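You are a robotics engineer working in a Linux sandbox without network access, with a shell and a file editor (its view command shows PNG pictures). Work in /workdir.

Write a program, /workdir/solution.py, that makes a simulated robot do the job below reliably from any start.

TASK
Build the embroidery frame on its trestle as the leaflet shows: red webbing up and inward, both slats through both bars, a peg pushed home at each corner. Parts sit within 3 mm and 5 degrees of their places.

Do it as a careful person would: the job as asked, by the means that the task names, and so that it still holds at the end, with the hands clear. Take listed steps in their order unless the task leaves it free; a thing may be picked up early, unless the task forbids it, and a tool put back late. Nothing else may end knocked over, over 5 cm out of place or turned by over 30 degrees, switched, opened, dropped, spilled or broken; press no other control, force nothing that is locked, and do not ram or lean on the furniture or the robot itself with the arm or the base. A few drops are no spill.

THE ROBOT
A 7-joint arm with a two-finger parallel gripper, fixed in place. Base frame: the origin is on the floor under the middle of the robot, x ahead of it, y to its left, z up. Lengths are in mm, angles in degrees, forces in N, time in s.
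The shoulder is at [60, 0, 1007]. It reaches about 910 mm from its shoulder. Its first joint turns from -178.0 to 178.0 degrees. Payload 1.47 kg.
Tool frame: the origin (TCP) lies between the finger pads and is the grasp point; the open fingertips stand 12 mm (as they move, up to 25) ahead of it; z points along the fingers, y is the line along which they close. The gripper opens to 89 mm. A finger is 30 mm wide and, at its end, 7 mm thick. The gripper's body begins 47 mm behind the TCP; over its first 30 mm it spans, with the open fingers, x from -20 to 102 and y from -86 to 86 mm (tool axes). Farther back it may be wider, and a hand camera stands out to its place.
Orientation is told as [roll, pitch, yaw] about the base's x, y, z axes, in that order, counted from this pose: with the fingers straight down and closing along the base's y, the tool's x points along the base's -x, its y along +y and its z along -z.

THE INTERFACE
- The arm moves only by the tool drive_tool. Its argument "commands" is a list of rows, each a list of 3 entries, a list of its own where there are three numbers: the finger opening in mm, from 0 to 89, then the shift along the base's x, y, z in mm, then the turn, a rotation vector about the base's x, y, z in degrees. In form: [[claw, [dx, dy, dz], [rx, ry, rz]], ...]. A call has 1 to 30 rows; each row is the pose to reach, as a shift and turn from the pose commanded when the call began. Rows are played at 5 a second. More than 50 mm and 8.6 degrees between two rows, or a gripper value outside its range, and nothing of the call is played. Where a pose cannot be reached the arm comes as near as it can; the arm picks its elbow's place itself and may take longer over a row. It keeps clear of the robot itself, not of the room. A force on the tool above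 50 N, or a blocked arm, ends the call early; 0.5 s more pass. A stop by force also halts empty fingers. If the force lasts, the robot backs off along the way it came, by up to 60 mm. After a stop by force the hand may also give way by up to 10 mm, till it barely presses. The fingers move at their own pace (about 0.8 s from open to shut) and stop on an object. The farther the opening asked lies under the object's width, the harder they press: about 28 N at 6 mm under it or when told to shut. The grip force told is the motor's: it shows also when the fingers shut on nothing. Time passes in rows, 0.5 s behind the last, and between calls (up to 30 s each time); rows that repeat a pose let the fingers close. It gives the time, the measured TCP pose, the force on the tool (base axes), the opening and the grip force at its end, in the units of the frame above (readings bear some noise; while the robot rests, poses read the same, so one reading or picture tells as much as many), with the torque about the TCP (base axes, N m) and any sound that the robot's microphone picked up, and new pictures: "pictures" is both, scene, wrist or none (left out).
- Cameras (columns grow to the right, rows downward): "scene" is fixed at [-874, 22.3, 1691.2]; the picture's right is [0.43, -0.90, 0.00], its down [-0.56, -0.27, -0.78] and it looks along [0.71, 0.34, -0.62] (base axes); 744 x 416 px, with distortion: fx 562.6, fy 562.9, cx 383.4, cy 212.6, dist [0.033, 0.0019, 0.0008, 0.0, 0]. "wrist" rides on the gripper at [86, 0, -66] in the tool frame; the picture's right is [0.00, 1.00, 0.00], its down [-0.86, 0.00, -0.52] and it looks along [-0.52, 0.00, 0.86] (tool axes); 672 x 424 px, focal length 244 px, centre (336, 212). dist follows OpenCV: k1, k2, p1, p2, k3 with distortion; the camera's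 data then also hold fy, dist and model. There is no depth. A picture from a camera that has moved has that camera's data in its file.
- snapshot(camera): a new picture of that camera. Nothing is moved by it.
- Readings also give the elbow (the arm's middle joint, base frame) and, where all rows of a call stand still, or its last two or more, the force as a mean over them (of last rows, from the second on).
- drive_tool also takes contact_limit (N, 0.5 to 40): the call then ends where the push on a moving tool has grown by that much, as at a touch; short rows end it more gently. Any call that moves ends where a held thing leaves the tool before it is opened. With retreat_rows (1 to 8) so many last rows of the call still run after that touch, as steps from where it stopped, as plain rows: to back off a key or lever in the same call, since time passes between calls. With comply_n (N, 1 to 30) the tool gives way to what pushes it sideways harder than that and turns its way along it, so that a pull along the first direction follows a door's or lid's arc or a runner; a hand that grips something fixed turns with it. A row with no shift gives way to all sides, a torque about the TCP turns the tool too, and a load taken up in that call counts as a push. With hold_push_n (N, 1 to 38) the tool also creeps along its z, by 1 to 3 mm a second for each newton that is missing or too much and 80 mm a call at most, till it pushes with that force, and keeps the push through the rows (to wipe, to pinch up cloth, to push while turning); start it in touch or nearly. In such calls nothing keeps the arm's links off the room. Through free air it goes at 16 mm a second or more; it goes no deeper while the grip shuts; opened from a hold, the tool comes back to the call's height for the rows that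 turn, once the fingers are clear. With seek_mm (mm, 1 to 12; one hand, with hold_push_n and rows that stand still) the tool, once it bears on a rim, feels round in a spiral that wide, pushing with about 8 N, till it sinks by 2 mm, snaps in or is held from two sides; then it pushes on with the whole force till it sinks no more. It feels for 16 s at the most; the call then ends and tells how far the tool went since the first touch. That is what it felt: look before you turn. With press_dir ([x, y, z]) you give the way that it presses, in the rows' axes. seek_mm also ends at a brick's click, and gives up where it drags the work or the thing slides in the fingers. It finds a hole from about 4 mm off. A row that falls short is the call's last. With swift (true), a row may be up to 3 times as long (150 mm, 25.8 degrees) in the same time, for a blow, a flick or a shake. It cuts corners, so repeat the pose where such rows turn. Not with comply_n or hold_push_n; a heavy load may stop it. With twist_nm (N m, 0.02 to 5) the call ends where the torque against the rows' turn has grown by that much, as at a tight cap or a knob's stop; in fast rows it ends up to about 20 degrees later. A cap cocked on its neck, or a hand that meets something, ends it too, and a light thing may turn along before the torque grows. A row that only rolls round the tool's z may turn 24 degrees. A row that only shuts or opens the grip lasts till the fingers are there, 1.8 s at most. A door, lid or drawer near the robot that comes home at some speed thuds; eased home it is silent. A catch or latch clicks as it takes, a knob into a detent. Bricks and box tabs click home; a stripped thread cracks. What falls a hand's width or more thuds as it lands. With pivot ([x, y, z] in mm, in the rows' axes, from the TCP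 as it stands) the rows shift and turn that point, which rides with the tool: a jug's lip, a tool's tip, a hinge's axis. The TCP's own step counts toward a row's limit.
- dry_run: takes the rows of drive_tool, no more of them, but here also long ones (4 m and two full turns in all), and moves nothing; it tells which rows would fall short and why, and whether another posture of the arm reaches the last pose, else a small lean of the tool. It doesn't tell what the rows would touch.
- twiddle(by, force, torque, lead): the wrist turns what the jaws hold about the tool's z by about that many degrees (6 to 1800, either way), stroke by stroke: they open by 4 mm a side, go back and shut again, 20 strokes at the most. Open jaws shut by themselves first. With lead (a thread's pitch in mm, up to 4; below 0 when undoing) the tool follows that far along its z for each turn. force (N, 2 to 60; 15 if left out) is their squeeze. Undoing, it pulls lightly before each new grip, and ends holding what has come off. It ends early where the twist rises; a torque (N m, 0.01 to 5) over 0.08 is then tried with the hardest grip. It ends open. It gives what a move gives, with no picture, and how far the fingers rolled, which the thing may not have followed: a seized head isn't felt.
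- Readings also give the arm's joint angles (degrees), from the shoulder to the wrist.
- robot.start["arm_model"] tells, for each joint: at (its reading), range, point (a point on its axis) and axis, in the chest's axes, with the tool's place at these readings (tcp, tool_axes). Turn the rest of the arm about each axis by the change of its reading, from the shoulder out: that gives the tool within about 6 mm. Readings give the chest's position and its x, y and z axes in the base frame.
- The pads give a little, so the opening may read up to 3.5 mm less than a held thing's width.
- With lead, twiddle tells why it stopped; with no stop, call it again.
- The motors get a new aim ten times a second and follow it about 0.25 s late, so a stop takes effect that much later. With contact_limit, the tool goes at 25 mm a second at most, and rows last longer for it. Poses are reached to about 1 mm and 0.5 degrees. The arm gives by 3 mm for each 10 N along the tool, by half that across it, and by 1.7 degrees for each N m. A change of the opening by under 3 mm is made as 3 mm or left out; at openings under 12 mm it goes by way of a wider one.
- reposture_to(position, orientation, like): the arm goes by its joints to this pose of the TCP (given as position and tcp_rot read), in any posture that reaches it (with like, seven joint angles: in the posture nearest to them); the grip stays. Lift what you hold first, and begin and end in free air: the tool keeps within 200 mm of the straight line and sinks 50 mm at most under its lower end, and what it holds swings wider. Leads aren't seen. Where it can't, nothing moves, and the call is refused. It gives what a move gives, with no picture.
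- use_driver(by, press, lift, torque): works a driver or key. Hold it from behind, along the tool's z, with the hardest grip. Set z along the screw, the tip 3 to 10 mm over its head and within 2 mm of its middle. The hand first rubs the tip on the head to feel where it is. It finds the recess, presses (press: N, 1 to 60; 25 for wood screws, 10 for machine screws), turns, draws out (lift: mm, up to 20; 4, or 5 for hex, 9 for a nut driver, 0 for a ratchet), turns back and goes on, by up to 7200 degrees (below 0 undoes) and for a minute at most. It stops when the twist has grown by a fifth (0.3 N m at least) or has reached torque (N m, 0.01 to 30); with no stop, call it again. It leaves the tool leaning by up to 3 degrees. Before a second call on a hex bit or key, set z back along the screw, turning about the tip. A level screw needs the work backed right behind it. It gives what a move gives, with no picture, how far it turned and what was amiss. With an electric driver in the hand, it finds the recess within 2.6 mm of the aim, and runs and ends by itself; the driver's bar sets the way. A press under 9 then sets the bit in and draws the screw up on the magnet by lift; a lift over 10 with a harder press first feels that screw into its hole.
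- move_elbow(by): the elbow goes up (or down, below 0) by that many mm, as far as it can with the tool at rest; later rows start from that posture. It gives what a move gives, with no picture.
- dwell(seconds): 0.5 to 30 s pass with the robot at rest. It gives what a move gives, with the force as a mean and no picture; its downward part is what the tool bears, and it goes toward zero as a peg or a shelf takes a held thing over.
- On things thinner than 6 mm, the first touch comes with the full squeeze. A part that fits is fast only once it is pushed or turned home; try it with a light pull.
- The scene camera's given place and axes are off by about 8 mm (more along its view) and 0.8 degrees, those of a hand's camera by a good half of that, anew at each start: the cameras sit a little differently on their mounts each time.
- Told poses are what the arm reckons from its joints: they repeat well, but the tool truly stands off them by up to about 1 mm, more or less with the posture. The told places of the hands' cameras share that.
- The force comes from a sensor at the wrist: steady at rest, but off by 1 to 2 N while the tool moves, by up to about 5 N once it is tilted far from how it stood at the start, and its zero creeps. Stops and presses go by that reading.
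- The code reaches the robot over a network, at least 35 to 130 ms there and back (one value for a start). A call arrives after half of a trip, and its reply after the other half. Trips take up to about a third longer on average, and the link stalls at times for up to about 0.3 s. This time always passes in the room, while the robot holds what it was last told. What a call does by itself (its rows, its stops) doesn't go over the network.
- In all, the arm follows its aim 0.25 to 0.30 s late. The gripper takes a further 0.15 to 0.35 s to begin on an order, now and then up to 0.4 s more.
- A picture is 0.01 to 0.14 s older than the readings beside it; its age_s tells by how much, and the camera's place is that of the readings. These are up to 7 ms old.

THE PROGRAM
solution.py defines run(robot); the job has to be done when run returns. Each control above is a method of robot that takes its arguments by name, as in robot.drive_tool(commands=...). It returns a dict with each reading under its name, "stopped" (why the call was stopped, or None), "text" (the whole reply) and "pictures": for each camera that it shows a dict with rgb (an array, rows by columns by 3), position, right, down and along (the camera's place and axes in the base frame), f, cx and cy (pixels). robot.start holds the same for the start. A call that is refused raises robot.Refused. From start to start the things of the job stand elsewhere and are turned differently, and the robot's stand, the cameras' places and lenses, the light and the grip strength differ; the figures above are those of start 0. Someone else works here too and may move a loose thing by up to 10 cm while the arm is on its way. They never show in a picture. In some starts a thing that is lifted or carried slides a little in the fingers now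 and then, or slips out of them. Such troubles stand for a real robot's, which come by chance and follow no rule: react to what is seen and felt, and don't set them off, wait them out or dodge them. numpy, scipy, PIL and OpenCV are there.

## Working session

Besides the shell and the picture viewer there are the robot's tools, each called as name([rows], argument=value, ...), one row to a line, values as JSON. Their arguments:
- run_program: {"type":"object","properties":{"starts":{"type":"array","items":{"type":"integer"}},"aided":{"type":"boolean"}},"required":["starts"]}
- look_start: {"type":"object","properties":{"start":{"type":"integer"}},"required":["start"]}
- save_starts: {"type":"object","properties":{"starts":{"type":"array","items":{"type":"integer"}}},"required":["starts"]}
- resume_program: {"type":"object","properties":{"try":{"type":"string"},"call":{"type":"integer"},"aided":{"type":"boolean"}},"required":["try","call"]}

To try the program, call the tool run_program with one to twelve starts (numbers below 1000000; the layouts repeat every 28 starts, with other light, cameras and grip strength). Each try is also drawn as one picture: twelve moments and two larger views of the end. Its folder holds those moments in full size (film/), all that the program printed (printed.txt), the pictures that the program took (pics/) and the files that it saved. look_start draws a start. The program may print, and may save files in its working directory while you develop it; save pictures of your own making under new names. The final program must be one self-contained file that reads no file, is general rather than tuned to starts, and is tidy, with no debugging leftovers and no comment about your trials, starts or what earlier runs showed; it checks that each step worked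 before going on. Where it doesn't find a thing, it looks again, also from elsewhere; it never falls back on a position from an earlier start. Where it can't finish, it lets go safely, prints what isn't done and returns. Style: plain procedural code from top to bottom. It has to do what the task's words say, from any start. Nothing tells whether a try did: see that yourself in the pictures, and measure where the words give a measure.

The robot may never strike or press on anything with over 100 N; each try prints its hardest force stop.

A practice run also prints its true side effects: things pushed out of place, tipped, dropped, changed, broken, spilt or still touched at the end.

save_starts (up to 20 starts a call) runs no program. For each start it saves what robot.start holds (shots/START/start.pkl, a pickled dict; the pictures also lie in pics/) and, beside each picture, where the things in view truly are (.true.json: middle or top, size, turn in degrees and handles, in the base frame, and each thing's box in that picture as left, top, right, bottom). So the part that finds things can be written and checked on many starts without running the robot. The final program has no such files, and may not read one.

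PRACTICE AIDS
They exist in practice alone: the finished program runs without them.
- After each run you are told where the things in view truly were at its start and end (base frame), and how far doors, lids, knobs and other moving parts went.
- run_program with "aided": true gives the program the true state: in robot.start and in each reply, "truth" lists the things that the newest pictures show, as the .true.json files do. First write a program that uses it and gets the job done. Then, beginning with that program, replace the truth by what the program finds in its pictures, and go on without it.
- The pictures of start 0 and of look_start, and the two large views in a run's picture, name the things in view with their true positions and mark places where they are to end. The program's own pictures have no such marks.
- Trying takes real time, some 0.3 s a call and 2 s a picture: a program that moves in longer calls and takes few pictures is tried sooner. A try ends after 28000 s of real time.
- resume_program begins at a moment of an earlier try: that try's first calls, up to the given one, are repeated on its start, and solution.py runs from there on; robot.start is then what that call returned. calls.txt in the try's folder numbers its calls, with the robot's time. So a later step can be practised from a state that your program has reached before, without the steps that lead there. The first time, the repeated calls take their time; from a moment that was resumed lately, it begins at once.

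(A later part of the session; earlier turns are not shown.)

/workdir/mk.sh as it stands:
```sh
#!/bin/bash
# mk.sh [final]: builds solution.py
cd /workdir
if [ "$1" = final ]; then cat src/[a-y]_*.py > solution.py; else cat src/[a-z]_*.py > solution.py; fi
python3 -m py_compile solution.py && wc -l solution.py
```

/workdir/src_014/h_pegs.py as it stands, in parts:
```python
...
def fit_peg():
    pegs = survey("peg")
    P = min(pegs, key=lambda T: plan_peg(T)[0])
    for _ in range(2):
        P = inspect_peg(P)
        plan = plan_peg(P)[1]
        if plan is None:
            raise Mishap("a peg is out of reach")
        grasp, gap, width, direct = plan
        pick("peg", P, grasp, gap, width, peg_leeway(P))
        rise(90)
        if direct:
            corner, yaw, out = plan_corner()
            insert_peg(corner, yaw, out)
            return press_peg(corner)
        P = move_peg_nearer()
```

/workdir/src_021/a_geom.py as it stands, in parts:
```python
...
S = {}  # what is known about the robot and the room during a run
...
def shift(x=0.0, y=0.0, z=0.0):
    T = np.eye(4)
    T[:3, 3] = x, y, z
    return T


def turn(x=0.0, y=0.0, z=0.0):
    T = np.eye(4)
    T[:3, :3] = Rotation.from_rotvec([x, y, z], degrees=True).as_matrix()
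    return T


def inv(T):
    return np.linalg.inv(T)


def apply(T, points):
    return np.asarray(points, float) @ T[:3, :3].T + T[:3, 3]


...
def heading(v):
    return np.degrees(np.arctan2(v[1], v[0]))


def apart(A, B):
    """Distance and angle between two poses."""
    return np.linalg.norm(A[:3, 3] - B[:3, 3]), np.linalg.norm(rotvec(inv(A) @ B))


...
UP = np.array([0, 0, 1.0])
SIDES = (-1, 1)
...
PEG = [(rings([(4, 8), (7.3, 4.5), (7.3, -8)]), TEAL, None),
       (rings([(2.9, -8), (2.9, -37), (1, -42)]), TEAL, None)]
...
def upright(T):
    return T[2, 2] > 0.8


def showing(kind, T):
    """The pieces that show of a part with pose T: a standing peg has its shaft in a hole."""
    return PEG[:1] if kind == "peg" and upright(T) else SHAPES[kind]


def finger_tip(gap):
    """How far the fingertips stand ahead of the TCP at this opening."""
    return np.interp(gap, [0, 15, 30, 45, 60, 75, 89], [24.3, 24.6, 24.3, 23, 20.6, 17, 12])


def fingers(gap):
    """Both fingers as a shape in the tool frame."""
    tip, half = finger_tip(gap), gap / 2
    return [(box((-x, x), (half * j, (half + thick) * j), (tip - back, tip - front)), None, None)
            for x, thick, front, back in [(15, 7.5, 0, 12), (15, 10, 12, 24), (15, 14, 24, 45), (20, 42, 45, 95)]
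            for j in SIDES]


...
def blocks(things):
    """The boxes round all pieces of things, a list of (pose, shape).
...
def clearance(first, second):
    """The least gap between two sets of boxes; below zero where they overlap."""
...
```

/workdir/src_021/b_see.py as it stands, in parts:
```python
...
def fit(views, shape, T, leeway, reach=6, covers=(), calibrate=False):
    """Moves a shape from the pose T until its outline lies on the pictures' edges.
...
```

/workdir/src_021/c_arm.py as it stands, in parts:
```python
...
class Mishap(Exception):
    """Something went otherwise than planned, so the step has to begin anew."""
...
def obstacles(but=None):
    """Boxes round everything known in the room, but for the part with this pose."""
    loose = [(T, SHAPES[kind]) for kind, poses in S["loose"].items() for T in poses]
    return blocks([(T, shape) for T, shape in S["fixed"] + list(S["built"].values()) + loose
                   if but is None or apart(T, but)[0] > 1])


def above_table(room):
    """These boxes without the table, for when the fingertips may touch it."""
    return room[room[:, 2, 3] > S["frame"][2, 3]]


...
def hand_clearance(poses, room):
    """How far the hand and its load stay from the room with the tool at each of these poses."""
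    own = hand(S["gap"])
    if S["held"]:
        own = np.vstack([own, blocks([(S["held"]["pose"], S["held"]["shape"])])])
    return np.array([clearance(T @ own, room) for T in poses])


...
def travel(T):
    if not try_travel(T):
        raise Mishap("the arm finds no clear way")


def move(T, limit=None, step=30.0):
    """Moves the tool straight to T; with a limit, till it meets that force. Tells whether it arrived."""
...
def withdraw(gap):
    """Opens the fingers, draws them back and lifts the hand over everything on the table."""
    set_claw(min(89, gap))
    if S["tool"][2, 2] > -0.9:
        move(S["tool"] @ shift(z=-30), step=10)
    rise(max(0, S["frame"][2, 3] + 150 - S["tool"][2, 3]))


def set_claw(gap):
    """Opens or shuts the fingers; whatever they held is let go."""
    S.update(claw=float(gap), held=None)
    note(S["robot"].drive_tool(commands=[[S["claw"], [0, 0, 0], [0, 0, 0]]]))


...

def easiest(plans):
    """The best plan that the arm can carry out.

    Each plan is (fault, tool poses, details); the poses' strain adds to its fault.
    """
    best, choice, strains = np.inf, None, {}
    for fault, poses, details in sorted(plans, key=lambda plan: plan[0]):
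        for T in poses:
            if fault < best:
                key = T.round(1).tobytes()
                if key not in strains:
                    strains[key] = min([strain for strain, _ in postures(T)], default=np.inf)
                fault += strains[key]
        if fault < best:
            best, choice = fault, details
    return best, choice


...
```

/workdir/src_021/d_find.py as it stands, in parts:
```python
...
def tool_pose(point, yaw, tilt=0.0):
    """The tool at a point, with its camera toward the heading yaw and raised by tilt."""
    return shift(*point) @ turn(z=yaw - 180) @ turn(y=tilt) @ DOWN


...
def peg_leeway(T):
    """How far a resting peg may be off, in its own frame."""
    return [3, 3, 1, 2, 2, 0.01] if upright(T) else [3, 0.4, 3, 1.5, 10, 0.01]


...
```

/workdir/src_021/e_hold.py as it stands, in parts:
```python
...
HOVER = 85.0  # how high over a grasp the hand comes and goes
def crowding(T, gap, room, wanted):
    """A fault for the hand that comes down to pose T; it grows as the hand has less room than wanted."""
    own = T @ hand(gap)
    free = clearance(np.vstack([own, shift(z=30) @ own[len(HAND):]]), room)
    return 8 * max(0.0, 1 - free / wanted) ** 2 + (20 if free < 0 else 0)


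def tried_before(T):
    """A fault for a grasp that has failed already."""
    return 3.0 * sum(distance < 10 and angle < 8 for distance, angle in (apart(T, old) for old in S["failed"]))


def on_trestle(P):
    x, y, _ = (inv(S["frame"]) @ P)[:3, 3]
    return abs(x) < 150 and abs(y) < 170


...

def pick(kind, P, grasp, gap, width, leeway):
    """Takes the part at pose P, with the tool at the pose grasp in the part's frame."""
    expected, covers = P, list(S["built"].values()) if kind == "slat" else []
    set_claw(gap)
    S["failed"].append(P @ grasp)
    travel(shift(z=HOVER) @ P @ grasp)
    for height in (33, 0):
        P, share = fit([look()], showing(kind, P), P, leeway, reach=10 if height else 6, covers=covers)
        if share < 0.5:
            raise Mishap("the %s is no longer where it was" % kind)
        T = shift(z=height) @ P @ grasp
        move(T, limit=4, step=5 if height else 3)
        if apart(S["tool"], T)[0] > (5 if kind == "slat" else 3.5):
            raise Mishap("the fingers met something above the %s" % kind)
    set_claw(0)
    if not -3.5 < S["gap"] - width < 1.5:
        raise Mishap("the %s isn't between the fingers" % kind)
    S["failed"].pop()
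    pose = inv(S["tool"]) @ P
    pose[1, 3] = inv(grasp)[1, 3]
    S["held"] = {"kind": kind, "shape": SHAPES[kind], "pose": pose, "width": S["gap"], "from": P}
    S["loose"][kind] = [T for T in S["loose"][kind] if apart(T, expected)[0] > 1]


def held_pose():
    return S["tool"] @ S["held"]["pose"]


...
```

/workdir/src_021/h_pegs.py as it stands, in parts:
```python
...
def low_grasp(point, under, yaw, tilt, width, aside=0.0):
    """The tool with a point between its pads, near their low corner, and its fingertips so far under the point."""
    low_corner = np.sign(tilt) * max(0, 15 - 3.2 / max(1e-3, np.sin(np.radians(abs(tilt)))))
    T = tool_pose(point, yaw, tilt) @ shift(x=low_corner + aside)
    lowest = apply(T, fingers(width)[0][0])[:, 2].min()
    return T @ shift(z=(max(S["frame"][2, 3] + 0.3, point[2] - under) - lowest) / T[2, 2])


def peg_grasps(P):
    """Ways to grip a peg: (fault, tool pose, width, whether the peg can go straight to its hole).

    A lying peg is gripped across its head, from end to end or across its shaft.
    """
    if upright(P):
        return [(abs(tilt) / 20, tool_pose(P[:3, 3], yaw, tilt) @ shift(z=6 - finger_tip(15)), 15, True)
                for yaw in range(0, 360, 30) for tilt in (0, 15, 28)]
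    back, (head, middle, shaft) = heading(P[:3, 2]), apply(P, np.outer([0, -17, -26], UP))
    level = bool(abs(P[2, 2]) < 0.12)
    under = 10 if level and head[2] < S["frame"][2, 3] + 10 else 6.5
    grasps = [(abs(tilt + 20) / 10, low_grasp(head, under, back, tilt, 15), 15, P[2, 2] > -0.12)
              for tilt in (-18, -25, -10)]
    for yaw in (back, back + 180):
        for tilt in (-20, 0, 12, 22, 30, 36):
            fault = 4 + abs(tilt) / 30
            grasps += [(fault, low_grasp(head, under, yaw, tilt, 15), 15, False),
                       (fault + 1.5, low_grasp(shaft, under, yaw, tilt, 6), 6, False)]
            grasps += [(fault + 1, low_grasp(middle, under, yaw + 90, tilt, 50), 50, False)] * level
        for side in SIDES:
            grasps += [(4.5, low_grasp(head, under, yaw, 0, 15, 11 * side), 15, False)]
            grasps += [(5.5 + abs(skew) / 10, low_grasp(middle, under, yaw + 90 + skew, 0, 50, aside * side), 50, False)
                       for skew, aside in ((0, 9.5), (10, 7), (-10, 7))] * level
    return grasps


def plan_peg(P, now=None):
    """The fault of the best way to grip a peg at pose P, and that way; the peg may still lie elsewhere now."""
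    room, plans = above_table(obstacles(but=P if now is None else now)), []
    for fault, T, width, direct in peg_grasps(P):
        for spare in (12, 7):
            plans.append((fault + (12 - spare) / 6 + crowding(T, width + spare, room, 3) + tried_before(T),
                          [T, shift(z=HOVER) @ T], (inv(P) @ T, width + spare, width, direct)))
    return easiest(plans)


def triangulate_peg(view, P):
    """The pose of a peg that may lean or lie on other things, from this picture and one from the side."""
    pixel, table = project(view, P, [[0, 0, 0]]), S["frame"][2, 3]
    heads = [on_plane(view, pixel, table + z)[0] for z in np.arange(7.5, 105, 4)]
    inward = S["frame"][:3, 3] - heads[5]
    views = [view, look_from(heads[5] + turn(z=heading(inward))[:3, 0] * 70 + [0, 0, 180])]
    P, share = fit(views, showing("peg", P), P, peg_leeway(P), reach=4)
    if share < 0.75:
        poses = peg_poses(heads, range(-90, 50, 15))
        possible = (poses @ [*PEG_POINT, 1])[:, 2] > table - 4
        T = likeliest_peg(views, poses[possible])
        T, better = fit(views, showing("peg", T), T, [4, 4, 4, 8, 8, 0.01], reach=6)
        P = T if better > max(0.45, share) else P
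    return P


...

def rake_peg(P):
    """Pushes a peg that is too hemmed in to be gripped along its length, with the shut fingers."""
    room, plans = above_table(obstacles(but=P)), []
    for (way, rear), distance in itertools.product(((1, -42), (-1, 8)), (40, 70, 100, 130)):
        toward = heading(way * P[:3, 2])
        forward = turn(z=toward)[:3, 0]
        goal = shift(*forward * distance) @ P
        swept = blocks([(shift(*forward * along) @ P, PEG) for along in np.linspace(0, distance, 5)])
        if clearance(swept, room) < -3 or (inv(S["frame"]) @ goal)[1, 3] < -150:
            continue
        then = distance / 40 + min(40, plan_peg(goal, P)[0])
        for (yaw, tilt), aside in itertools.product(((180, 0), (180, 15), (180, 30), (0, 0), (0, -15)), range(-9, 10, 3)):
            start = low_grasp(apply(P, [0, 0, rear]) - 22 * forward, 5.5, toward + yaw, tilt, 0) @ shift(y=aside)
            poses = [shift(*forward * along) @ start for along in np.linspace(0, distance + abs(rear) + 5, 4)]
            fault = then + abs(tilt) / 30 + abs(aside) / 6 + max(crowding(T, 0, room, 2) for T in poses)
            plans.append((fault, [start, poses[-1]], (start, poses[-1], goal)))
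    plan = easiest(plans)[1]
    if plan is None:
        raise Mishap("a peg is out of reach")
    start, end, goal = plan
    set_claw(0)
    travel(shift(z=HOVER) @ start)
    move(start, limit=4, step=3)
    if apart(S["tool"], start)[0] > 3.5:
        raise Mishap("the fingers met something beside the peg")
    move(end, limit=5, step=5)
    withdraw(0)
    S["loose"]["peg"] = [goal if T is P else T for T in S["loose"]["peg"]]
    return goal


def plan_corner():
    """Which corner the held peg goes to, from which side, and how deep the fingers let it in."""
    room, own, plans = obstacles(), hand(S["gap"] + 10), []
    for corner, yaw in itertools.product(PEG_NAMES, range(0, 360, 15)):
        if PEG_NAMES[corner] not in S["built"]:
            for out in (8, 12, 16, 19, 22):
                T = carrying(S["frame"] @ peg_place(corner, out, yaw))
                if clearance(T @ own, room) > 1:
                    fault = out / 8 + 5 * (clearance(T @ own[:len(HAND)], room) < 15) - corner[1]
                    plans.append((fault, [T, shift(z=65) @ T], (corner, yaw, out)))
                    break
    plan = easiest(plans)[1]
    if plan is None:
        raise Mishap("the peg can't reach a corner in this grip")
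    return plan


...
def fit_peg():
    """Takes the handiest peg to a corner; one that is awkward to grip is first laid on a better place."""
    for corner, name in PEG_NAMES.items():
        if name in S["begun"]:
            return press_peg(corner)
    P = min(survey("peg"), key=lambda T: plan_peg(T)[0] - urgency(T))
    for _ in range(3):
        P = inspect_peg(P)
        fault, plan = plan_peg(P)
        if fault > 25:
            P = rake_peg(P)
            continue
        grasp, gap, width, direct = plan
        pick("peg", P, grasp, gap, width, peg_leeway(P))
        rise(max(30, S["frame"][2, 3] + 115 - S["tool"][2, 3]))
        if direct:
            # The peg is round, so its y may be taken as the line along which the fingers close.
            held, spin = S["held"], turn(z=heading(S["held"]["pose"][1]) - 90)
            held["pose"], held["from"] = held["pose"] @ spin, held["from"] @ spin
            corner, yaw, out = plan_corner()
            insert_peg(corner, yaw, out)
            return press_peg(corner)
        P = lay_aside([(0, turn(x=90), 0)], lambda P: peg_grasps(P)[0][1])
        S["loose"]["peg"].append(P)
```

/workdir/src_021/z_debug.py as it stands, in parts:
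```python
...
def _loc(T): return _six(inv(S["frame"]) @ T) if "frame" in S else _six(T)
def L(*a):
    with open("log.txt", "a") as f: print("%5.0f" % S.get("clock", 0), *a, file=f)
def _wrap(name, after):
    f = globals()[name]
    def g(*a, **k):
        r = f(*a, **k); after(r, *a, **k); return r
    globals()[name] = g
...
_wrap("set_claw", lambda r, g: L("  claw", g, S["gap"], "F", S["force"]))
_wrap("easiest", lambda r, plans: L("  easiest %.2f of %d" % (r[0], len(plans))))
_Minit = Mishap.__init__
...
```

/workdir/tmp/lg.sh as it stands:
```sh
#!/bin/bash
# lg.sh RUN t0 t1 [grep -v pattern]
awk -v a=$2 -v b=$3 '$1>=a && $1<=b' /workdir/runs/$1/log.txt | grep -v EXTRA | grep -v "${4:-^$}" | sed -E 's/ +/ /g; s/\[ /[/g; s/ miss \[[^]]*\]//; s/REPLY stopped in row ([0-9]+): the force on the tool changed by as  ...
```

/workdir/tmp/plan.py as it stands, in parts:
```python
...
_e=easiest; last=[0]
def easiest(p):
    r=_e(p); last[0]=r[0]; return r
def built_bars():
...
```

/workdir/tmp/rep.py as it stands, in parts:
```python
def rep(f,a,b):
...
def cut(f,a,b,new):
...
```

```bash
cd /workdir; cat > /tmp/e.py <<'EOF'
exec(open('/workdir/tmp/rep.py').read())
rep('c_arm.py','''def easiest(plans):
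    """The best plan that the arm can carry out.

    Each plan is (fault, tool poses, details); the poses' strain adds to its fault.
    """
    best, choice, strains = np.inf, None, {}
''','''def easiest(plans, best=np.inf, choice=None):
    """The fault and details of the best plan that the arm can carry out, if that beats the one given.

    Each plan is (fault, tool poses, details); the poses' strain adds to its fault.
    """
    strains = {}
''')
rep('e_hold.py','''def pick(kind, P, grasp, gap, width, leeway):
    """Takes the part at pose P, with the tool at the pose grasp in the part's frame."""
    expected, covers = P, list(S["built"].values()) if kind == "slat" else []
''','''def covering(kind, P):
    """The built parts, if they may hide some of this loose part from above."""
    return list(S["built"].values()) if kind == "slat" or P[2, 3] < S["frame"][2, 3] + 18 else []


def pick(kind, P, grasp, gap, width, leeway):
    """Takes the part at pose P, with the tool at the pose grasp in the part's frame."""
    expected, covers = P, covering(kind, P)
''')
cut('h_pegs.py','''def peg_grasps(P):''','''def triangulate_peg''','''def peg_grasps(P):
    """Ways to grip a peg, the best first: (fault, tool pose, width, whether it can go straight to its hole).

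    A lying peg is gripped across its head, from end to end or across its shaft.
    """
    if upright(P):
        return [(tilt / 20, tool_pose(P[:3, 3], yaw, tilt) @ shift(z=6 - finger_tip(15)), 15, True)
                for tilt in (0, 15, 28) for yaw in range(0, 360, 30)]
    back, (head, middle, shaft) = heading(P[:3, 2]), apply(P, np.outer([0, -17, -31], UP))
    level = abs(P[2, 2]) < 0.12
    under = 10 if level and head[2] < S["frame"][2, 3] + 10 else 6.5
    grasps = [(abs(tilt + 20) / 10, low_grasp(head, under, back, tilt, 15), 15, P[2, 2] > -0.12)
              for tilt in (-18, -25, -10)]
    stances = [(tilt, 0) for tilt in (-20, 0, 12, 22, 30, 36, 45, 54)] + [(0, side) for side in SIDES]
    for yaw, (tilt, side) in itertools.product((back, back + 180), stances):
        fault = 4 + abs(tilt) / 30 + abs(side) / 2
        for skew in (0, -20, 20, -40, 40, -55, 55):
            for extra, point, width, aside in ((0, head, 15, 11), (1.5, shaft, 6, 7)):
                T = low_grasp(point, under, yaw + skew, tilt, width, aside * side)
                grasps.append((fault + extra + abs(skew) / 6, T, width, False))
        for skew in (0, -10, 10) if level else ():
            T = low_grasp(middle, under, yaw + 90 + skew, tilt, 50, (9.5 - abs(skew) / 4) * side)
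            grasps.append((fault + 1 + abs(skew) / 10, T, 50, False))
    return sorted(grasps, key=lambda grasp: grasp[0])


def plan_peg(P, now=None):
    """The fault of the best way to grip a peg at pose P, and that way if there is one.

    The peg may still lie elsewhere now.
    """
    room = np.vstack([above_table(obstacles(but=P if now is None else now)), blocks([(P, PEG)])])
    best, plan = 28, None
    for fault, T, width, direct in peg_grasps(P):
        if fault < best:
            plans = [(fault + abs(12 - spare) / 6 + crowding(T, width + spare, room, 3) + tried_before(T),
                      [T, shift(z=HOVER) @ T], (inv(P) @ T, width + spare, width, direct)) for spare in (12, 7, 22)]
            best, plan = easiest(plans, best, plan)
    return best, plan


''')
rep('h_pegs.py','''    P, share = fit(views, showing("peg", P), P, peg_leeway(P), reach=4)
    if share < 0.75:''','''    P, share = fit(views, showing("peg", P), P, peg_leeway(P), reach=4, covers=covering("peg", P))
    if share < 0.75:''')
cut('h_pegs.py','''def rake_peg(P):''','''def plan_corner''','''def rake_peg(P):
    """Pushes a peg that is too hemmed in to be gripped along its length, with the shut fingers."""
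    room, plans = above_table(obstacles(but=P)), []
    stances = ((180, 0), (180, 15), (180, 30), (0, 0), (0, -15))
    for (way, rear), distance in itertools.product(((1, -42), (-1, 8)), (40, 70, 100, 130)):
        toward = heading(way * P[:3, 2])
        forward = turn(z=toward)[:3, 0]
        goal = shift(*forward * distance) @ P
        swept = blocks([(shift(*forward * along) @ P, PEG) for along in np.linspace(0, distance, 5)])
        if clearance(swept, room) < -3 or (inv(S["frame"]) @ goal)[1, 3] < -150:
            continue
        then = distance / 40 + plan_peg(goal, P)[0]
        for (yaw, tilt), aside in itertools.product(stances, range(-9, 10, 3)):
            start = low_grasp(apply(P, [0, 0, rear]) - 22 * forward, 5.5, toward + yaw, tilt, 0) @ shift(y=aside)
            poses = [shift(*forward * along) @ start for along in np.linspace(0, distance + abs(rear) + 5, 4)]
            fault = abs(tilt) / 30 + abs(aside) / 6 + max(crowding(T, 0, room, 2) for T in poses) + tried_before(start)
            plans += [(then + fault, [start, poses[-1]], (start, poses[-1], goal))] if fault < 20 else []
    plan = easiest(plans)[1]
    if plan is None:
        raise Mishap("a peg is out of reach")
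    start, end, goal = plan
    S["failed"].append(start)
    set_claw(0)
    travel(shift(z=HOVER) @ start)
    move(start, limit=4, step=3)
    if apart(S["tool"], start)[0] > 3.5:
        raise Mishap("the fingers met something beside the peg")
    move(end, limit=5, step=5)
    withdraw(0)
    S["loose"]["peg"] = [goal if T is P else T for T in S["loose"]["peg"]]
    return goal


def free_peg():
    """Draws the held peg out from under the frame, if it reaches under it."""
    T, held = held_pose(), S["held"]
    if held["width"] < 30:
        # A peg that was gripped askew has swung square to the fingers.
        pivot = shift(*apply(T, [0, 0, -31 if held["width"] < 10 else 0]))
        skew = (heading(S["tool"][:3, 1]) - heading(T[:3, 2])) % 180 - 90
        held["pose"] = inv(S["tool"]) @ pivot @ turn(z=skew) @ inv(pivot) @ T
    room, ways = above_table(obstacles()), []
    for run, yaw in itertools.product((0, 15, 30, 50), range(0, 360, 20)):
        way = turn(z=yaw)[:3, 0] * run + 2 * UP
        poses = [shift(*way / 2) @ S["tool"]] + [shift(*way + z * UP) @ S["tool"] for z in range(0, 70, 10)]
        ways.append((run / 25 + max(0, 2 - hand_clearance(poses, room).min()), way))
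    move(shift(*min(ways, key=lambda way: way[0])[1]) @ S["tool"], limit=5, step=4)


''')
rep('h_pegs.py','''        fault, plan = plan_peg(P)
        if fault > 25:
            P = rake_peg(P)
            continue
        grasp, gap, width, direct = plan
        pick("peg", P, grasp, gap, width, peg_leeway(P))
''','''        plan = plan_peg(P)[1]
        if plan is None:
            P = rake_peg(P)
            continue
        grasp, gap, width, direct = plan
        pick("peg", P, grasp, gap, width, peg_leeway(P))
        if on_trestle(P) and not upright(P):
            free_peg()
''')
rep('e_hold.py','''    return abs(x) < 150 and abs(y) < 170''','''    return abs(x) < 175 and abs(y) < 170''')
rep('z_debug.py','''_wrap("easiest", lambda r, plans: L("  easiest %.2f of %d" % (r[0], len(plans))))''','''_wrap("easiest", lambda r, plans, *a: a or L("  easiest %.2f of %d" % (r[0], len(plans))))
_wrap("plan_peg", lambda r, P, *a: L("  plan_peg %.1f" % r[0], _loc(P).round(0), r[1] and (r[1][1:], "tilt %.0f" % np.degrees(np.arccos(-(P @ r[1][0])[2, 2])), "skew %.0f" % np.degrees(np.arcsin(r[1][0][2, 1])))))''')
EOF
python3 /tmp/e.py; sed -i 's/^def easiest(p):/def easiest(p,*a):/; s/r=_e(p); last/r=_e(p,*a); last/' tmp/plan.py; ./mk.sh; grep -n on_trestle src/*; python3 tmp/plan.py peg
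```

```text
1715 solution.py
src/e_hold.py:20:def on_trestle(P):
src/e_hold.py:27:    return 8 * on_trestle(P) + (0 if P[2, 3] < S["frame"][2, 3] + 18 else 3)
src/h_pegs.py:91:    if share < 0.7 or on_trestle(P) or any(apart(P, T)[0] < 40 for T in S["failed"]):
src/h_pegs.py:244:        if on_trestle(P) and not upright(P):
 0   0.2 w15 D t18 r561 |   4.5 w15 - t 0 r523 |   1.4 w15 D t25 r732 |   5.5 w6  - t 0 r588 0.4s
 1   4.0 w15 D t10 r642 |   0.2 w15 D t18 r668 |   0.2 w15 D t18 r688 |   9.9 w15 - t45 r808 0.7s
 2   0.2 w15 D t18 r516 |   5.0 w50 - t 0 r638 |   5.7 w15 - t36 r763 |   5.4 w15 - t30 r771 0.6s
 3   4.8 w15 - t20 r724 |   6.3 w50 - t 0 r659 |   8.2 w50 - t12 r723 |   5.7 w15 - t36 r816 1.1s
 4   4.2 w15 D t10 r654 |   0.5 w15 D t18 r580 |   4.4 w15 - t12 r685 |   6.0 w50 - t30 r765 0.6s
 5   3.1 w15 D t10 r523 |   0.0 w15 D t 0 r533 |   4.4 w15 - t12 r669 |   5.2 w15 - t36 r800 0.7s
 6   0.2 w15 D t18 r615 |   0.2 w15 D t18 r553 |   6.2 w50 - t30 r785 0.4s
 7   1.2 w15 D t10 r608 |   0.0 w15 D t 0 r612 |   0.3 w15 D t18 r607 |   0.2 w15 D t18 r655 0.5s
 8   0.3 w15 D t18 r537 |   4.4 w15 - t12 r663 |   0.6 w15 D t18 r612 |   5.7 w50 - t22 r723 0.5s
 9   0.6 w15 D t18 r576 |   0.4 w15 D t18 r705 |   0.8 w15 D t15 r699 |   6.7 w50 - t36 r817 0.9s
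10   0.3 w15 D t18 r431 |   4.8 w15 - t20 r715 |   5.5 w50 - t 0 r617 |   5.1 w15 - t30 r781 0.6s
11   0.8 w15 D t18 r597 |   4.5 w15 - t12 r687 |   6.9 w50 - t36 r799 |   0.6 w15 D t25 r717 0.6s
12   0.3 w15 D t18 r529 |   2.2 w15 D t10 r633 |   4.4 w15 - t12 r694 |   5.4 w15 - t30 r763 0.5s
13   0.5 w15 D t18 r506 |   1.0 w15 D t10 r631 |   0.0 w15 D t 0 r600 |   5.7 w50 - t12 r719 0.8s
14   0.6 w15 D t18 r644 |   1.7 w15 D t10 r629 |   0.6 w15 D t25 r755 |   6.1 w15 - t45 r830 0.5s
15   0.2 w15 D t18 r532 |   0.3 w15 D t18 r618 |   3.8 w15 D t25 r759 |   5.4 w15 - t36 r772 0.3s
16   0.3 w15 D t18 r448 |   5.0 w50 - t 0 r574 |   0.0 w15 D t 0 r628 |   4.5 w15 - t12 r678 0.7s
17   0.4 w15 D t18 r562 |   2.4 w15 D t10 r507 |   0.8 w15 D t18 r660 |   6.9 w50 - t36 r798 0.6s
18   0.2 w15 D t18 r540 |   0.0 w15 D t 0 r607 |   0.3 w15 D t 0 r649 |   0.3 w15 D t18 r476 0.7s
19   1.8 w15 D t10 r627 |   1.9 w15 D t18 r410 |   6.5 w50 - t 0 r582 |   6.0 w50 - t30 r771 0.6s
```

```bash
cd /workdir; cat tmp/rs.sh; tmp/rs.sh 021_start34 12; cat tmp/resume.txt
```

```text
#!/bin/bash
# rs.sh RUN VIEW : prepares a resume at that view, prints the call
cd /workdir; printf "%s/v%03d.pkl" $1 $2 > tmp/resume.txt
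python3 - <<PY
import pickle
c=pickle.load(open('runs/$1/v%03d.pkl'%$2,'rb'))['S']['clock']
print(min(((abs(float(l.split()[1])-c),l.strip()) for l in open('runs/$1/calls.txt') if l[0].isdigit())))
PY
(0.0, '439 818.1 s drive_tool')
021_start34/v012.pkl
```

resume_program(try="021_start34", call=439, aided=true)

```text
start 34: the program ran to its end; ended at 1221 s after 245 calls; force stops 0; side effects: none; picture: runs/022_start34/film.png
truly, at the start (base frame, mm): frame bar middle [584.0, 134.0, 755.0], turned -51.0 degrees; frame slat middle [257.0, 497.0, 755.0], turned 22.0 degrees; frame bar middle [654.0, 104.0, 755.0], turned -45.0 degrees; frame slat middle [281.0, 437.0, 755.0], turned 22.0 degrees; corner peg middle [671.0, -59.0, 747.0], turned -2.0 degrees; corner peg middle [612.0, -23.0, 747.0], turned 176.0 degrees; corner peg middle [848.0, 34.0, 747.0], turned -164.0 degrees; corner peg middle [755.0, 170.0, 747.0], turned -27.0 degrees; corner peg block middle [755.0, 87.0, 755.0], turned -48.0 degrees
truly, at the end (base frame, mm): frame bar middle [525.0, 234.0, 789.0], turned 135.0 degrees; frame slat middle [380.0, 238.0, 787.0], turned -45.0 degrees; frame bar middle [376.0, 383.0, 789.0], turned -45.0 degrees; frame slat middle [521.0, 379.0, 787.0], turned 135.0 degrees; corner peg middle [443.0, 456.0, 793.0], turned -121.0 degrees; corner peg middle [342.0, 259.0, 754.0], turned -137.0 degrees; corner peg middle [458.0, 160.0, 793.0], turned -167.0 degrees; corner peg middle [598.0, 302.0, 793.0], turned -88.0 degrees; slat rest middle [269.0, 467.0, 746.0], turned -68.0 degrees; leaflet middle [729.0, 460.0, 873.0], turned -36.0 degrees
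Trying again: a peg is out of reach
Trying again: the peg is no longer where it was
Trying again: a peg is out of reach
Trying again: the peg is no longer where it was
Trying again: a peg is out of reach
Trying again: the peg is no longer where it was
Trying again: a peg is out of reach
Trying again: a peg is out of reach
Trying again: a peg is out of reach
Trying again: a peg is out of reach
Trying again: the peg is no longer where it was
Trying again: the peg is no longer where it was
Trying again: a peg is out of reach
Not seen in place: near left peg.
calls 246 looks 87 cpu 36 ['844', '872', '929', '957', '986', '1014', '1045', '1074', '1103', '1133', '1161', '1188', '1218']
```

```bash
cd /workdir; W=170 tmp/lg.sh 022_start34 0 960 "see_peg|fit trestle|out_of|fit bar|fit slat|reposture|easiest|find_parts" | head -70
```

```text
 822 claw 89 88.8 F [0.3 -0.9 -0.3]
 822 easiest 0.05 of 90
 823 reposture [330.41 -99.02 278.29] [8 2 -16 115 33 49 -71] like off 16.0
 824 look 1 tool [330.41 -99.02 278.29 24.24 24.35 -87.61] gap 88.8
 824 find_parts ('block',) [[373, 60, 15, 0, 0, 176]]
 824 find_pegs () []
 824 easiest 0.02 of 90
 827 reposture [-249.29 -99.73 298.42] [59 -28 16 141 -12 39 37] like off 2.0
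 828 look 2 tool [-249.36 -99.66 298.52 24.11 24.15 -87.47] gap 88.8
 828 find_parts ('block',) []
 828 find_pegs () []
 828 easiest 0.05 of 90
 832 reposture [439.52 -19.05 199.03] [-12 32 6 87 30 46 -70] like off 2.0
 833 look 3 tool [440.44 -19.97 198.83 24.14 24.13 -87.57] gap 88.8
 833 find_parts ('block',) [[373, 59, 15, 0, 0, 176]]
 833 find_pegs () []
 833 easiest 1.56 of 64
 836 reposture [34.16 -189.38 178.7 ] [10 -25 -1 153 35 61 -116] like off 0.0
 836 look 4 tool [34.16 -189.38 178.7 8.32 30.32 -29.25] gap 88.8
 836 find_parts ('block',) []
 836 find_pegs () [[-60, -110, 7, 70, -68, -68]]
 836 plan_peg 28.0 [-60. -110. 7. 70. -68. -68.] None
 838 claw 89 88.8 F [0.9 -0.9 -0.8]
 838 easiest 4.03 of 62
 840 reposture [-21.6 -175.13 119.19] [34 -24 3 161 10 37 -47] like off 0.0
 841 look 5 tool [-21.32 -174.98 119.39 4.17 7.25 -59.54] gap 88.8
 841 fit block [5] share 0.00 [372.76 59.33 14.94 -0.01 -0. 176.13] moved [0. 0. 0. -0. 0. 0.]
 841 find_pegs () [[-54, -120, 7, 78, 54, 54]]
 841 fit peg [5] share 0.30 [-53.57 -120.08 7.49 77.74 54.06 54.07] moved [-0.03 0. 0.14 0.03 0.02 0. ]
 841 easiest 2.97 of 86
 843 reposture [-30.13 -130.64 129.29] [39 -17 2 154 1 35 0] like off 2.0
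 844 look 6 tool [-30.13 -130.78 129.39 6.61 6.09 -94.27] gap 88.8
 844 fit peg [5, 6] share 0.60 [-53.54 -120.36 7.49 79.16 51.04 51.02] moved [-0.26 0. 0.13 0.03 -4. 0. ]
 844 fit other [5, 6] share 0.55 [-56.99 -118.41 38.09 -1.52 2.56 52.8 ] moved [-2.25 1.18 -1.39 -0.2 2.87 -0.15]
 844 triangulated [-53.57 -120.08 7.49 77.74 54.06 54.07] [-53.54 -120.36 7.49 79.16 51.04 51.02]
 844 plan_peg 28.0 [-54. -120. 7. 79. 51. 51.] None
 844 easiest inf of 0
 844 MISHAP a peg is out of reach
 846 claw 89 88.8 F [-0.1 -0.8 0. ]
 847 move True [-30.13 -131.21 149.59] [0.07 -0.5 -0.4 ] F [-0.1 -0.6 0.1] [39 -20 2 153 1 39 -1]
 848 claw 89 88.8 F [0.1 -0.8 0.1]
 848 easiest 0.91 of 89
 850 reposture [19.84 -54.03 178.4 ] [28 -11 2 145 45 32 -82] like off 1.0
 851 look 7 tool [19.91 -53.82 178.7 16.11 27.9 -58.43] gap 88.8
 851 see_peg (1, -1) -0.4
 851 see_peg (-1, 1) 0.1
 851 see_peg (1, 1) 0.1
 851 fit trestle [7] share 0.97 [-0.34 0.15 -0.09 0. 0. -0.03] moved [-0.34 0.15 -0.09 0. 0. -0.03]
 851 fit bar [7] share 0.78 [-110.2 0.58 47.79 0.05 0. -0.05] moved [0.14 0.37 -0.12 0.05 0. -0.02]
 851 out_of_place left bar 0.3884789644187947
 851 fit trestle [7] share 0.97 [-0.34 0.15 -0.09 0. 0. -0.03] moved [-0.34 0.15 -0.09 0. 0. -0.03]
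 851 fit bar [7] share 0.95 [110.18 0.53 47.96 0.37 -0.03 -179.97] moved [-0.52 -0.43 0.05 0.02 0.24 0.06]
 851 out_of_place right bar 0.7379167126850117
 851 fit trestle [7] share 0.97 [-0.34 0.15 -0.09 0. 0. -0.03] moved [-0.34 0.15 -0.09 0. 0. -0.03]
 851 fit slat [7] share 0.95 [-0.32 -99.2 47.66 -0.04 -0.09 -0.03] moved [0.07 0.65 -0.25 -0.04 -0.09 -0. ]
 851 out_of_place near slat 0.6533365441650254
 851 fit trestle [7] share 0.97 [-0.34 0.15 -0.09 0. 0. -0.03] moved [-0.34 0.15 -0.09 0. 0. -0.03]
 851 fit slat [7] share 1.00 [-0.23 100.82 47.58 0.02 -0.03 -0.05] moved [0.06 0.67 -0.33 0.02 -0.03 -0.03]
 851 out_of_place far slat 0.7354546665459178
 851 CHECK doubted []
 852 claw 89 88.8 F [0.2 -1.3 0.1]
 852 easiest 0.05 of 90
 854 reposture [331.32 -100.79 278.19] [8 1 -16 115 33 49 -72] like off 16.0
 854 look 8 tool [330.55 -100.15 278.29 24.26 24.31 -87.44] gap 88.8
 854 find_parts ('block',) [[374, 59, 15, 0, 0, 176]]
 854 find_pegs () []
 854 easiest 0.02 of 90
 858 reposture [-249.57 -99.73 298.62] [59 -28 16 141 -12 39 38] like off 2.0
 858 look 9 tool [-249.15 -99.73 298.62 24.42 24.16 -87.49] gap 88.8
 858 find_parts ('block',) []
```

```bash
cd /workdir; W=170 tmp/lg.sh 013_start4 325 375 "see_peg|fit trestle|out_of|fit bar|fit slat|easiest|find_parts" | head -40; python3 tmp/show.py 022_start34 1.2 -5 -6
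```

```text
 327 reposture [299.21 -22.03 96.23] [34 23 -3 114 -45 42 106] like off 1.0
 328 look 52 tool [299.21 -22.17 96.13 46.92 2.06 -168.97] gap 88.8
 328 fit block [52] share 0.95 [391.08 -2.05 15.06 -0.01 0.02 4.04] moved [0.12 -0.5 0.24 0.01 0. -0.01]
 328 find_pegs () [[340, -19, 8, 0, 127, 127], [357, 175, 8, 60, -82, -83], [435, 50, 8, 17, 119, 119]]
 328 easiest 3.51 of 78
 330 claw 22 22.0 F [0.6 0. -0.6]
 333 reposture [339.56 -16.1 113.85] [22 42 1 73 -8 81 -20] like off 1.0
 334 look 53 tool [339.63 -16.32 113.65 -13.96 -14.18 -89.22] gap 22.0
 334 fit peg [53] share 1.00 [338.95 -19. 7.74 0.25 -127.32 -127.1 ] moved [0.65 -0.01 0.1 0.04 0.15 0. ]
 335 move True [338.19 -17.83 61.35] [-0.71 -0.75 -0.23] F [0.4 0.3 0. ] [22 46 1 76 -8 75 -20]
 336 look 54 tool [338.47 -17.54 61.55 -14.12 -14.3 -88.72] gap 22.0
 336 fit peg [54] share 1.00 [339.1 -19.45 7.75 0.24 -127.43 -127. ] moved [-0.16 0.01 -0.45 0.09 -0.01 0. ]
 339 move True limit 4 [339.13 -16.92 28.85] [0.05 0.58 0.27] F [-0.1 -0.1 1.3] [22 49 1 76 -8 72 -19]
 340 claw 0 14.8 F [0.6 0.1 0.3]
 342 move True [338.92 -17.73 118.15] [-0.14 -0.85 -0.7 ] F [-0.1 0.2 0. ] [22 42 1 73 -8 82 -20]
 342 easiest 1.57 of 47
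 344 REPLY the held thing left the tool; the commanded pose is now the measured one | clock: 344.4 position: [489.0, 442.8, 908.3] tcp_rot: [-26.4, 27.0, -92.0] ft_force:
 344 MISHAP the part has slipped out of the fingers
 346 claw 10.0 10.0 F [0.4 0.4 0.3]
 346 move True [82.38 72.92 168.23] [-0.07 0.07 0.1 ] F [0.3 0.4 0.2] [30 38 5 79 35 75 -73]
 348 claw 89 88.8 F [0.3 0.5 0.3]
 348 easiest 0.03 of 15
 351 reposture [330.49 -99.76 278.08] [17 -12 -5 131 26 37 -51] like off 4.0
 352 look 55 tool [329.85 -99.13 278.28 24.16 24.26 -87.88] gap 88.8
 352 find_parts ('block',) [[391, -2, 15, 0, 0, 4]]
 352 find_pegs () [[-5, 2, 7, 48, 95, 95], [357, 175, 8, 60, -82, -82], [434, 50, 8, 17, 118, 118]]
 352 easiest 4.00 of 78
 352 easiest 5.92 of 78
 352 easiest 84.85 of 78
 352 easiest 1.60 of 13
 354 reposture [196.3 -15.17 217.25] [27 2 1 124 36 39 -79] like off 2.0
 355 reposture [32.05 -11.03 95.93] [39 19 4 120 46 41 -108] like off 3.0
 356 look 56 tool [32.26 -11.24 95.33 5.26 30.56 -19.42] gap 88.8
 356 fit block [56] share 0.00 [390.93 -1.58 14.89 -0.01 0.02 4.07] moved [0. 0. -0. 0. -0. -0.]
 356 find_pegs () [[-4, 2, 7, 48, 95, 95]]
 356 easiest 4.00 of 78
 358 claw 27 27.2 F [0.9 0.1 0.1]
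 360 reposture [-3.83 2.3 109.29] [53 24 3 106 -1 51 -116] like off 3.0
 361 look 57 tool [-3.9 2.22 109.49 -0.1 0.16 36.27] gap 27.2
 361 fit peg [57] share 1.00 [-3.93 1.59 7.48 47.9 95.26 95.16] moved [-0.12 -0.01 -0.14 0. 0.13 -0. ]
```

View /workdir/tmp/a.png

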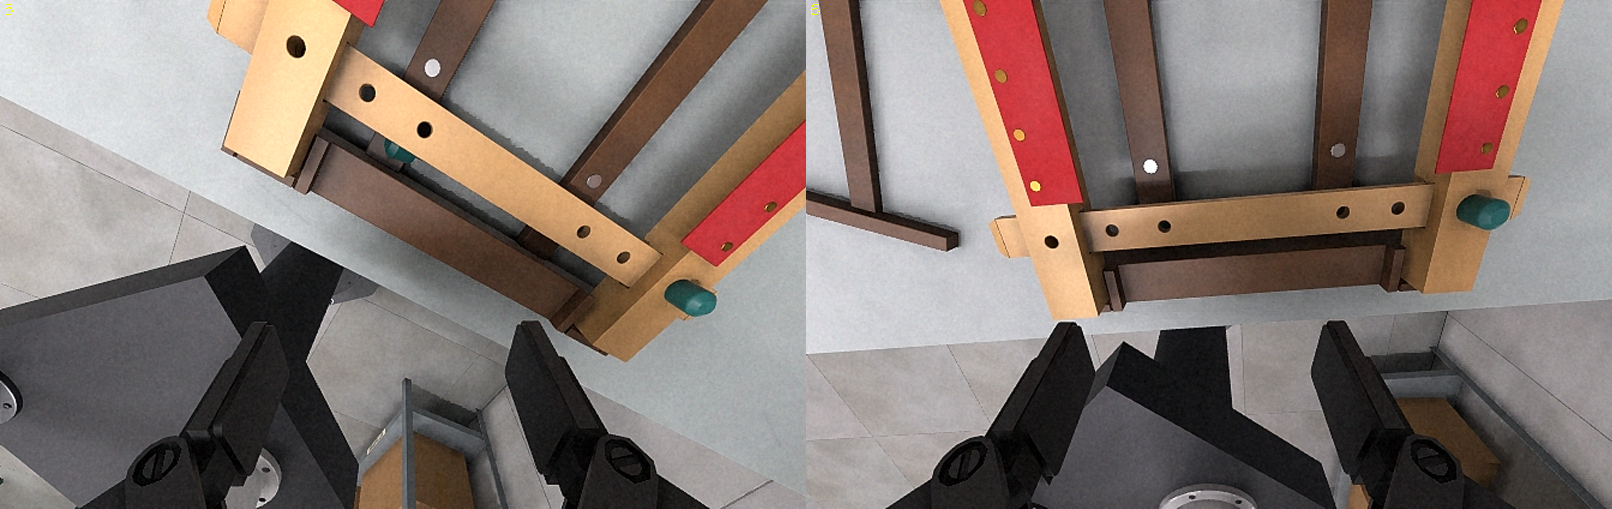

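```bash
cd /workdir; rm -f tmp/resume.txt; cat > tmp/drops.json <<'EOF'
{"28": [["bar",1,2],["slat",1,2],["peg",1,2]],
 "32": [["bar",1,1,[0,0,110,0,0,80]],["slat",1,1,[-60,0,110,0,0,20]]],
 "29": [["peg",1,1,[-150,20,80,90,0,-28]],["peg",4,1,[150,-30,80,90,0,130]],["peg",7,1,[10,60,80,90,0,50]]],
 "42": [["peg",1,1,[160,20,80,90,0,80]],["peg",4,1,[-15,-55,80,90,0,20]],["peg",7,1,[-150,-40,80,90,0,200]]]}
EOF
./mk.sh
```

```text
1715 solution.py
```

run_program(starts=[28,32,29,42], aided=true)

```text
start 28: the program ran to its end; ended at 955 s after 561 calls; force stops 0; side effects: none; picture: runs/023_start28/film.png
truly, at the start (base frame, mm): frame bar middle [187.0, 530.0, 755.0], turned 4.0 degrees; frame slat middle [-263.0, 532.0, 755.0], turned 67.0 degrees; frame bar middle [290.0, 628.0, 755.0], turned -1.0 degrees; frame slat middle [-204.0, 506.0, 755.0], turned 67.0 degrees; corner peg middle [430.0, 416.0, 747.0], turned -147.0 degrees; corner peg middle [347.0, 453.0, 747.0], turned 6.0 degrees; corner peg middle [392.0, 664.0, 747.0], turned -79.0 degrees; corner peg middle [334.0, 502.0, 747.0], turned 138.0 degrees; slat rest middle [-233.0, 519.0, 746.0], turned -23.0 degrees
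truly, at the end (base frame, mm): frame bar middle [-105.0, 536.0, 789.0], turned 0.0 degrees; frame slat middle [0.0, 637.0, 787.0], turned 0.0 degrees; frame bar middle [105.0, 536.0, 789.0], turned 180.0 degrees; frame slat middle [0.0, 436.0, 787.0], turned 0.0 degrees; corner peg middle [110.0, 636.0, 793.0], turned -117.0 degrees; corner peg middle [109.0, 437.0, 793.0], turned -45.0 degrees; corner peg middle [347.0, 488.0, 747.0], turned -12.0 degrees; corner peg block middle [380.0, 536.0, 755.0], turned 0.0 degrees; leaflet middle [5.0, 856.0, 873.0], turned 7.0 degrees
Trying again: the bar has slipped out of the fingers
Trying again: the slat has slipped out of the fingers
Trying again: the peg has slipped out of the fingers
Trying again: the peg isn't between the fingers
Trying again: the peg is no longer where it was
Trying again: the peg isn't between the fingers
Trying again: a peg is out of reach
Trying again: a peg is out of reach
Trying again: a peg is out of reach
Trying again: a peg is out of reach
Trying again: a peg is out of reach
Trying again: a peg is out of reach
Trying again: a peg is out of reach
Trying again: a peg is out of reach
Trying again: a peg is out of reach
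Not seen in place: near left peg.
calls 550 looks 146 cpu 71 ['50', '182', '414', '678', '709', '748', '773', '796', '820', '842', '865', '888', '909', '930', '951']

start 32: the program ran to its end; ended at 687 s after 382 calls; force stops 0; side effects: none; picture: runs/023_start32/film.png
truly, at the start (base frame, mm): frame bar middle [551.0, 337.0, 755.0], turned -56.0 degrees; frame slat middle [162.0, 636.0, 755.0], turned 62.0 degrees; frame bar middle [584.0, 245.0, 755.0], turned -45.0 degrees; frame slat middle [219.0, 606.0, 755.0], turned 62.0 degrees; corner peg middle [699.0, 50.0, 747.0], turned 53.0 degrees; corner peg middle [593.0, 185.0, 747.0], turned 135.0 degrees; corner peg middle [707.0, 170.0, 747.0], turned 119.0 degrees; corner peg middle [762.0, 306.0, 747.0], turned -153.0 degrees
truly, at the end (base frame, mm): frame bar middle [454.0, 376.0, 789.0], turned 135.0 degrees; frame slat middle [449.0, 522.0, 787.0], turned 135.0 degrees; frame bar middle [305.0, 525.0, 789.0], turned -45.0 degrees; frame slat middle [309.0, 379.0, 787.0], turned 135.0 degrees; corner peg middle [527.0, 443.0, 793.0], turned -150.0 degrees; corner peg middle [372.0, 599.0, 793.0], turned -133.0 degrees; corner peg middle [231.0, 458.0, 793.0], turned 89.0 degrees; corner peg middle [386.0, 302.0, 793.0], turned -147.0 degrees; slat rest middle [190.0, 621.0, 746.0], turned -28.0 degrees; leaflet middle [517.0, 734.0, 873.0], turned -44.0 degrees; corner peg block middle [652.0, 173.0, 755.0], turned -41.0 degrees
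Trying again: the bar has slipped out of the fingers
Trying again: the slat has slipped out of the fingers
solution.py:1666: RuntimeWarning: invalid value encountered in arccos
  _wrap("plan_peg", lambda r, P, *a: L("  plan_peg %.1f" % r[0], _loc(P).round(0), r[1] and (r[1][1:], "tilt %.0f" % np.degrees(np.arccos(-(P @ r[1][0])[2, 2])), "skew %.0f" % np.degrees(np.arcsin(r[1][0][2, 1])))))
Trying again: the peg is no longer where it was
The frame is built.
calls 379 looks 94 cpu 48 ['56', '162', '566']

start 29: the program ran to its end; ended at 876 s after 525 calls; force stops 0; side effects: none; picture: runs/023_start29/film.png
truly, at the start (base frame, mm): frame bar middle [283.0, 521.0, 755.0], turned -2.0 degrees; frame slat middle [-234.0, 493.0, 755.0], turned 76.0 degrees; frame bar middle [381.0, 534.0, 755.0], turned -170.0 degrees; frame slat middle [-172.0, 477.0, 755.0], turned 76.0 degrees; corner peg middle [542.0, 399.0, 747.0], turned 143.0 degrees; corner peg middle [596.0, 419.0, 747.0], turned -11.0 degrees; corner peg middle [580.0, 471.0, 747.0], turned -86.0 degrees; corner peg middle [382.0, 752.0, 747.0], turned 32.0 degrees; corner peg block middle [480.0, 486.0, 755.0], turned 0.0 degrees
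truly, at the end (base frame, mm): frame bar middle [-5.0, 486.0, 789.0], turned 0.0 degrees; frame slat middle [100.0, 586.0, 787.0], turned -180.0 degrees; frame bar middle [206.0, 486.0, 789.0], turned 180.0 degrees; frame slat middle [100.0, 386.0, 787.0], turned 0.0 degrees; corner peg middle [210.0, 586.0, 793.0], turned -104.0 degrees; corner peg middle [-9.0, 587.0, 793.0], turned -97.0 degrees; corner peg middle [-33.0, 521.0, 747.0], turned 147.0 degrees; corner peg middle [211.0, 387.0, 793.0], turned 13.0 degrees; slat rest middle [-203.0, 485.0, 746.0], turned -14.0 degrees; leaflet middle [-17.0, 771.0, 873.0], turned 2.0 degrees
Trying again: the peg has slipped out of the fingers
Trying again: the peg has slipped out of the fingers
Trying again: the peg isn't between the fingers
Trying again: the peg isn't between the fingers
Trying again: the peg is no longer where it was
solution.py:1666: RuntimeWarning: invalid value encountered in arccos
  _wrap("plan_peg", lambda r, P, *a: L("  plan_peg %.1f" % r[0], _loc(P).round(0), r[1] and (r[1][1:], "tilt %.0f" % np.degrees(np.arccos(-(P @ r[1][0])[2, 2])), "skew %.0f" % np.degrees(np.arcsin(r[1][0][2, 1])))))
Trying again: the peg isn't between the fingers
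Trying again: the peg is no longer where it was
Trying again: the peg is no longer where it was
Trying again: the peg is no longer where it was
Trying again: the peg isn't between the fingers
Trying again: the peg is no longer where it was
Trying again: the peg isn't between the fingers
Trying again: a peg is out of reach
Trying again: a peg is out of reach
Not seen in place: near left peg.
calls 521 looks 148 cpu 61 ['263', '418', '514', '551', '582', '620', '650', '682', '712', '750', '779', '819', '842', '869']

start 42: the program ran to its end; ended at 682 s after 391 calls; force stops 0; side effects: none; picture: runs/023_start42/film.png
truly, at the start (base frame, mm): frame bar middle [322.0, 531.0, 755.0], turned 0.0 degrees; frame slat middle [-208.0, 509.0, 755.0], turned 96.0 degrees; frame bar middle [380.0, 501.0, 755.0], turned -1.0 degrees; frame slat middle [-145.0, 516.0, 755.0], turned 96.0 degrees; corner peg middle [568.0, 392.0, 747.0], turned -148.0 degrees; corner peg middle [423.0, 498.0, 747.0], turned -172.0 degrees; corner peg middle [583.0, 566.0, 747.0], turned -61.0 degrees; corner peg middle [388.0, 745.0, 747.0], turned 180.0 degrees; leaflet middle [83.0, 820.0, 873.0], turned 5.0 degrees; corner peg block middle [479.0, 513.0, 755.0], turned 0.0 degrees
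truly, at the end (base frame, mm): frame bar middle [-5.0, 536.0, 789.0], turned 0.0 degrees; frame slat middle [101.0, 637.0, 787.0], turned 180.0 degrees; frame bar middle [206.0, 536.0, 789.0], turned -180.0 degrees; frame slat middle [100.0, 436.0, 787.0], turned 180.0 degrees; corner peg middle [-10.0, 437.0, 793.0], turned 167.0 degrees; corner peg middle [210.0, 636.0, 793.0], turned -135.0 degrees; corner peg middle [-10.0, 636.0, 793.0], turned -87.0 degrees; corner peg middle [210.0, 437.0, 793.0], turned -15.0 degrees; slat rest middle [-176.0, 513.0, 746.0], turned 6.0 degrees; leaflet middle [83.0, 820.0, 873.0], turned 5.0 degrees; corner peg block middle [479.0, 513.0, 755.0], turned 0.0 degrees
Trying again: the peg has slipped out of the fingers
solution.py:1666: RuntimeWarning: invalid value encountered in arccos
  _wrap("plan_peg", lambda r, P, *a: L("  plan_peg %.1f" % r[0], _loc(P).round(0), r[1] and (r[1][1:], "tilt %.0f" % np.degrees(np.arccos(-(P @ r[1][0])[2, 2])), "skew %.0f" % np.degrees(np.arcsin(r[1][0][2, 1])))))
Trying again: the peg has slipped out of the fingers
Trying again: the peg has slipped out of the fingers
The frame is built.
calls 389 looks 96 cpu 42 ['274', '433', '564']
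```

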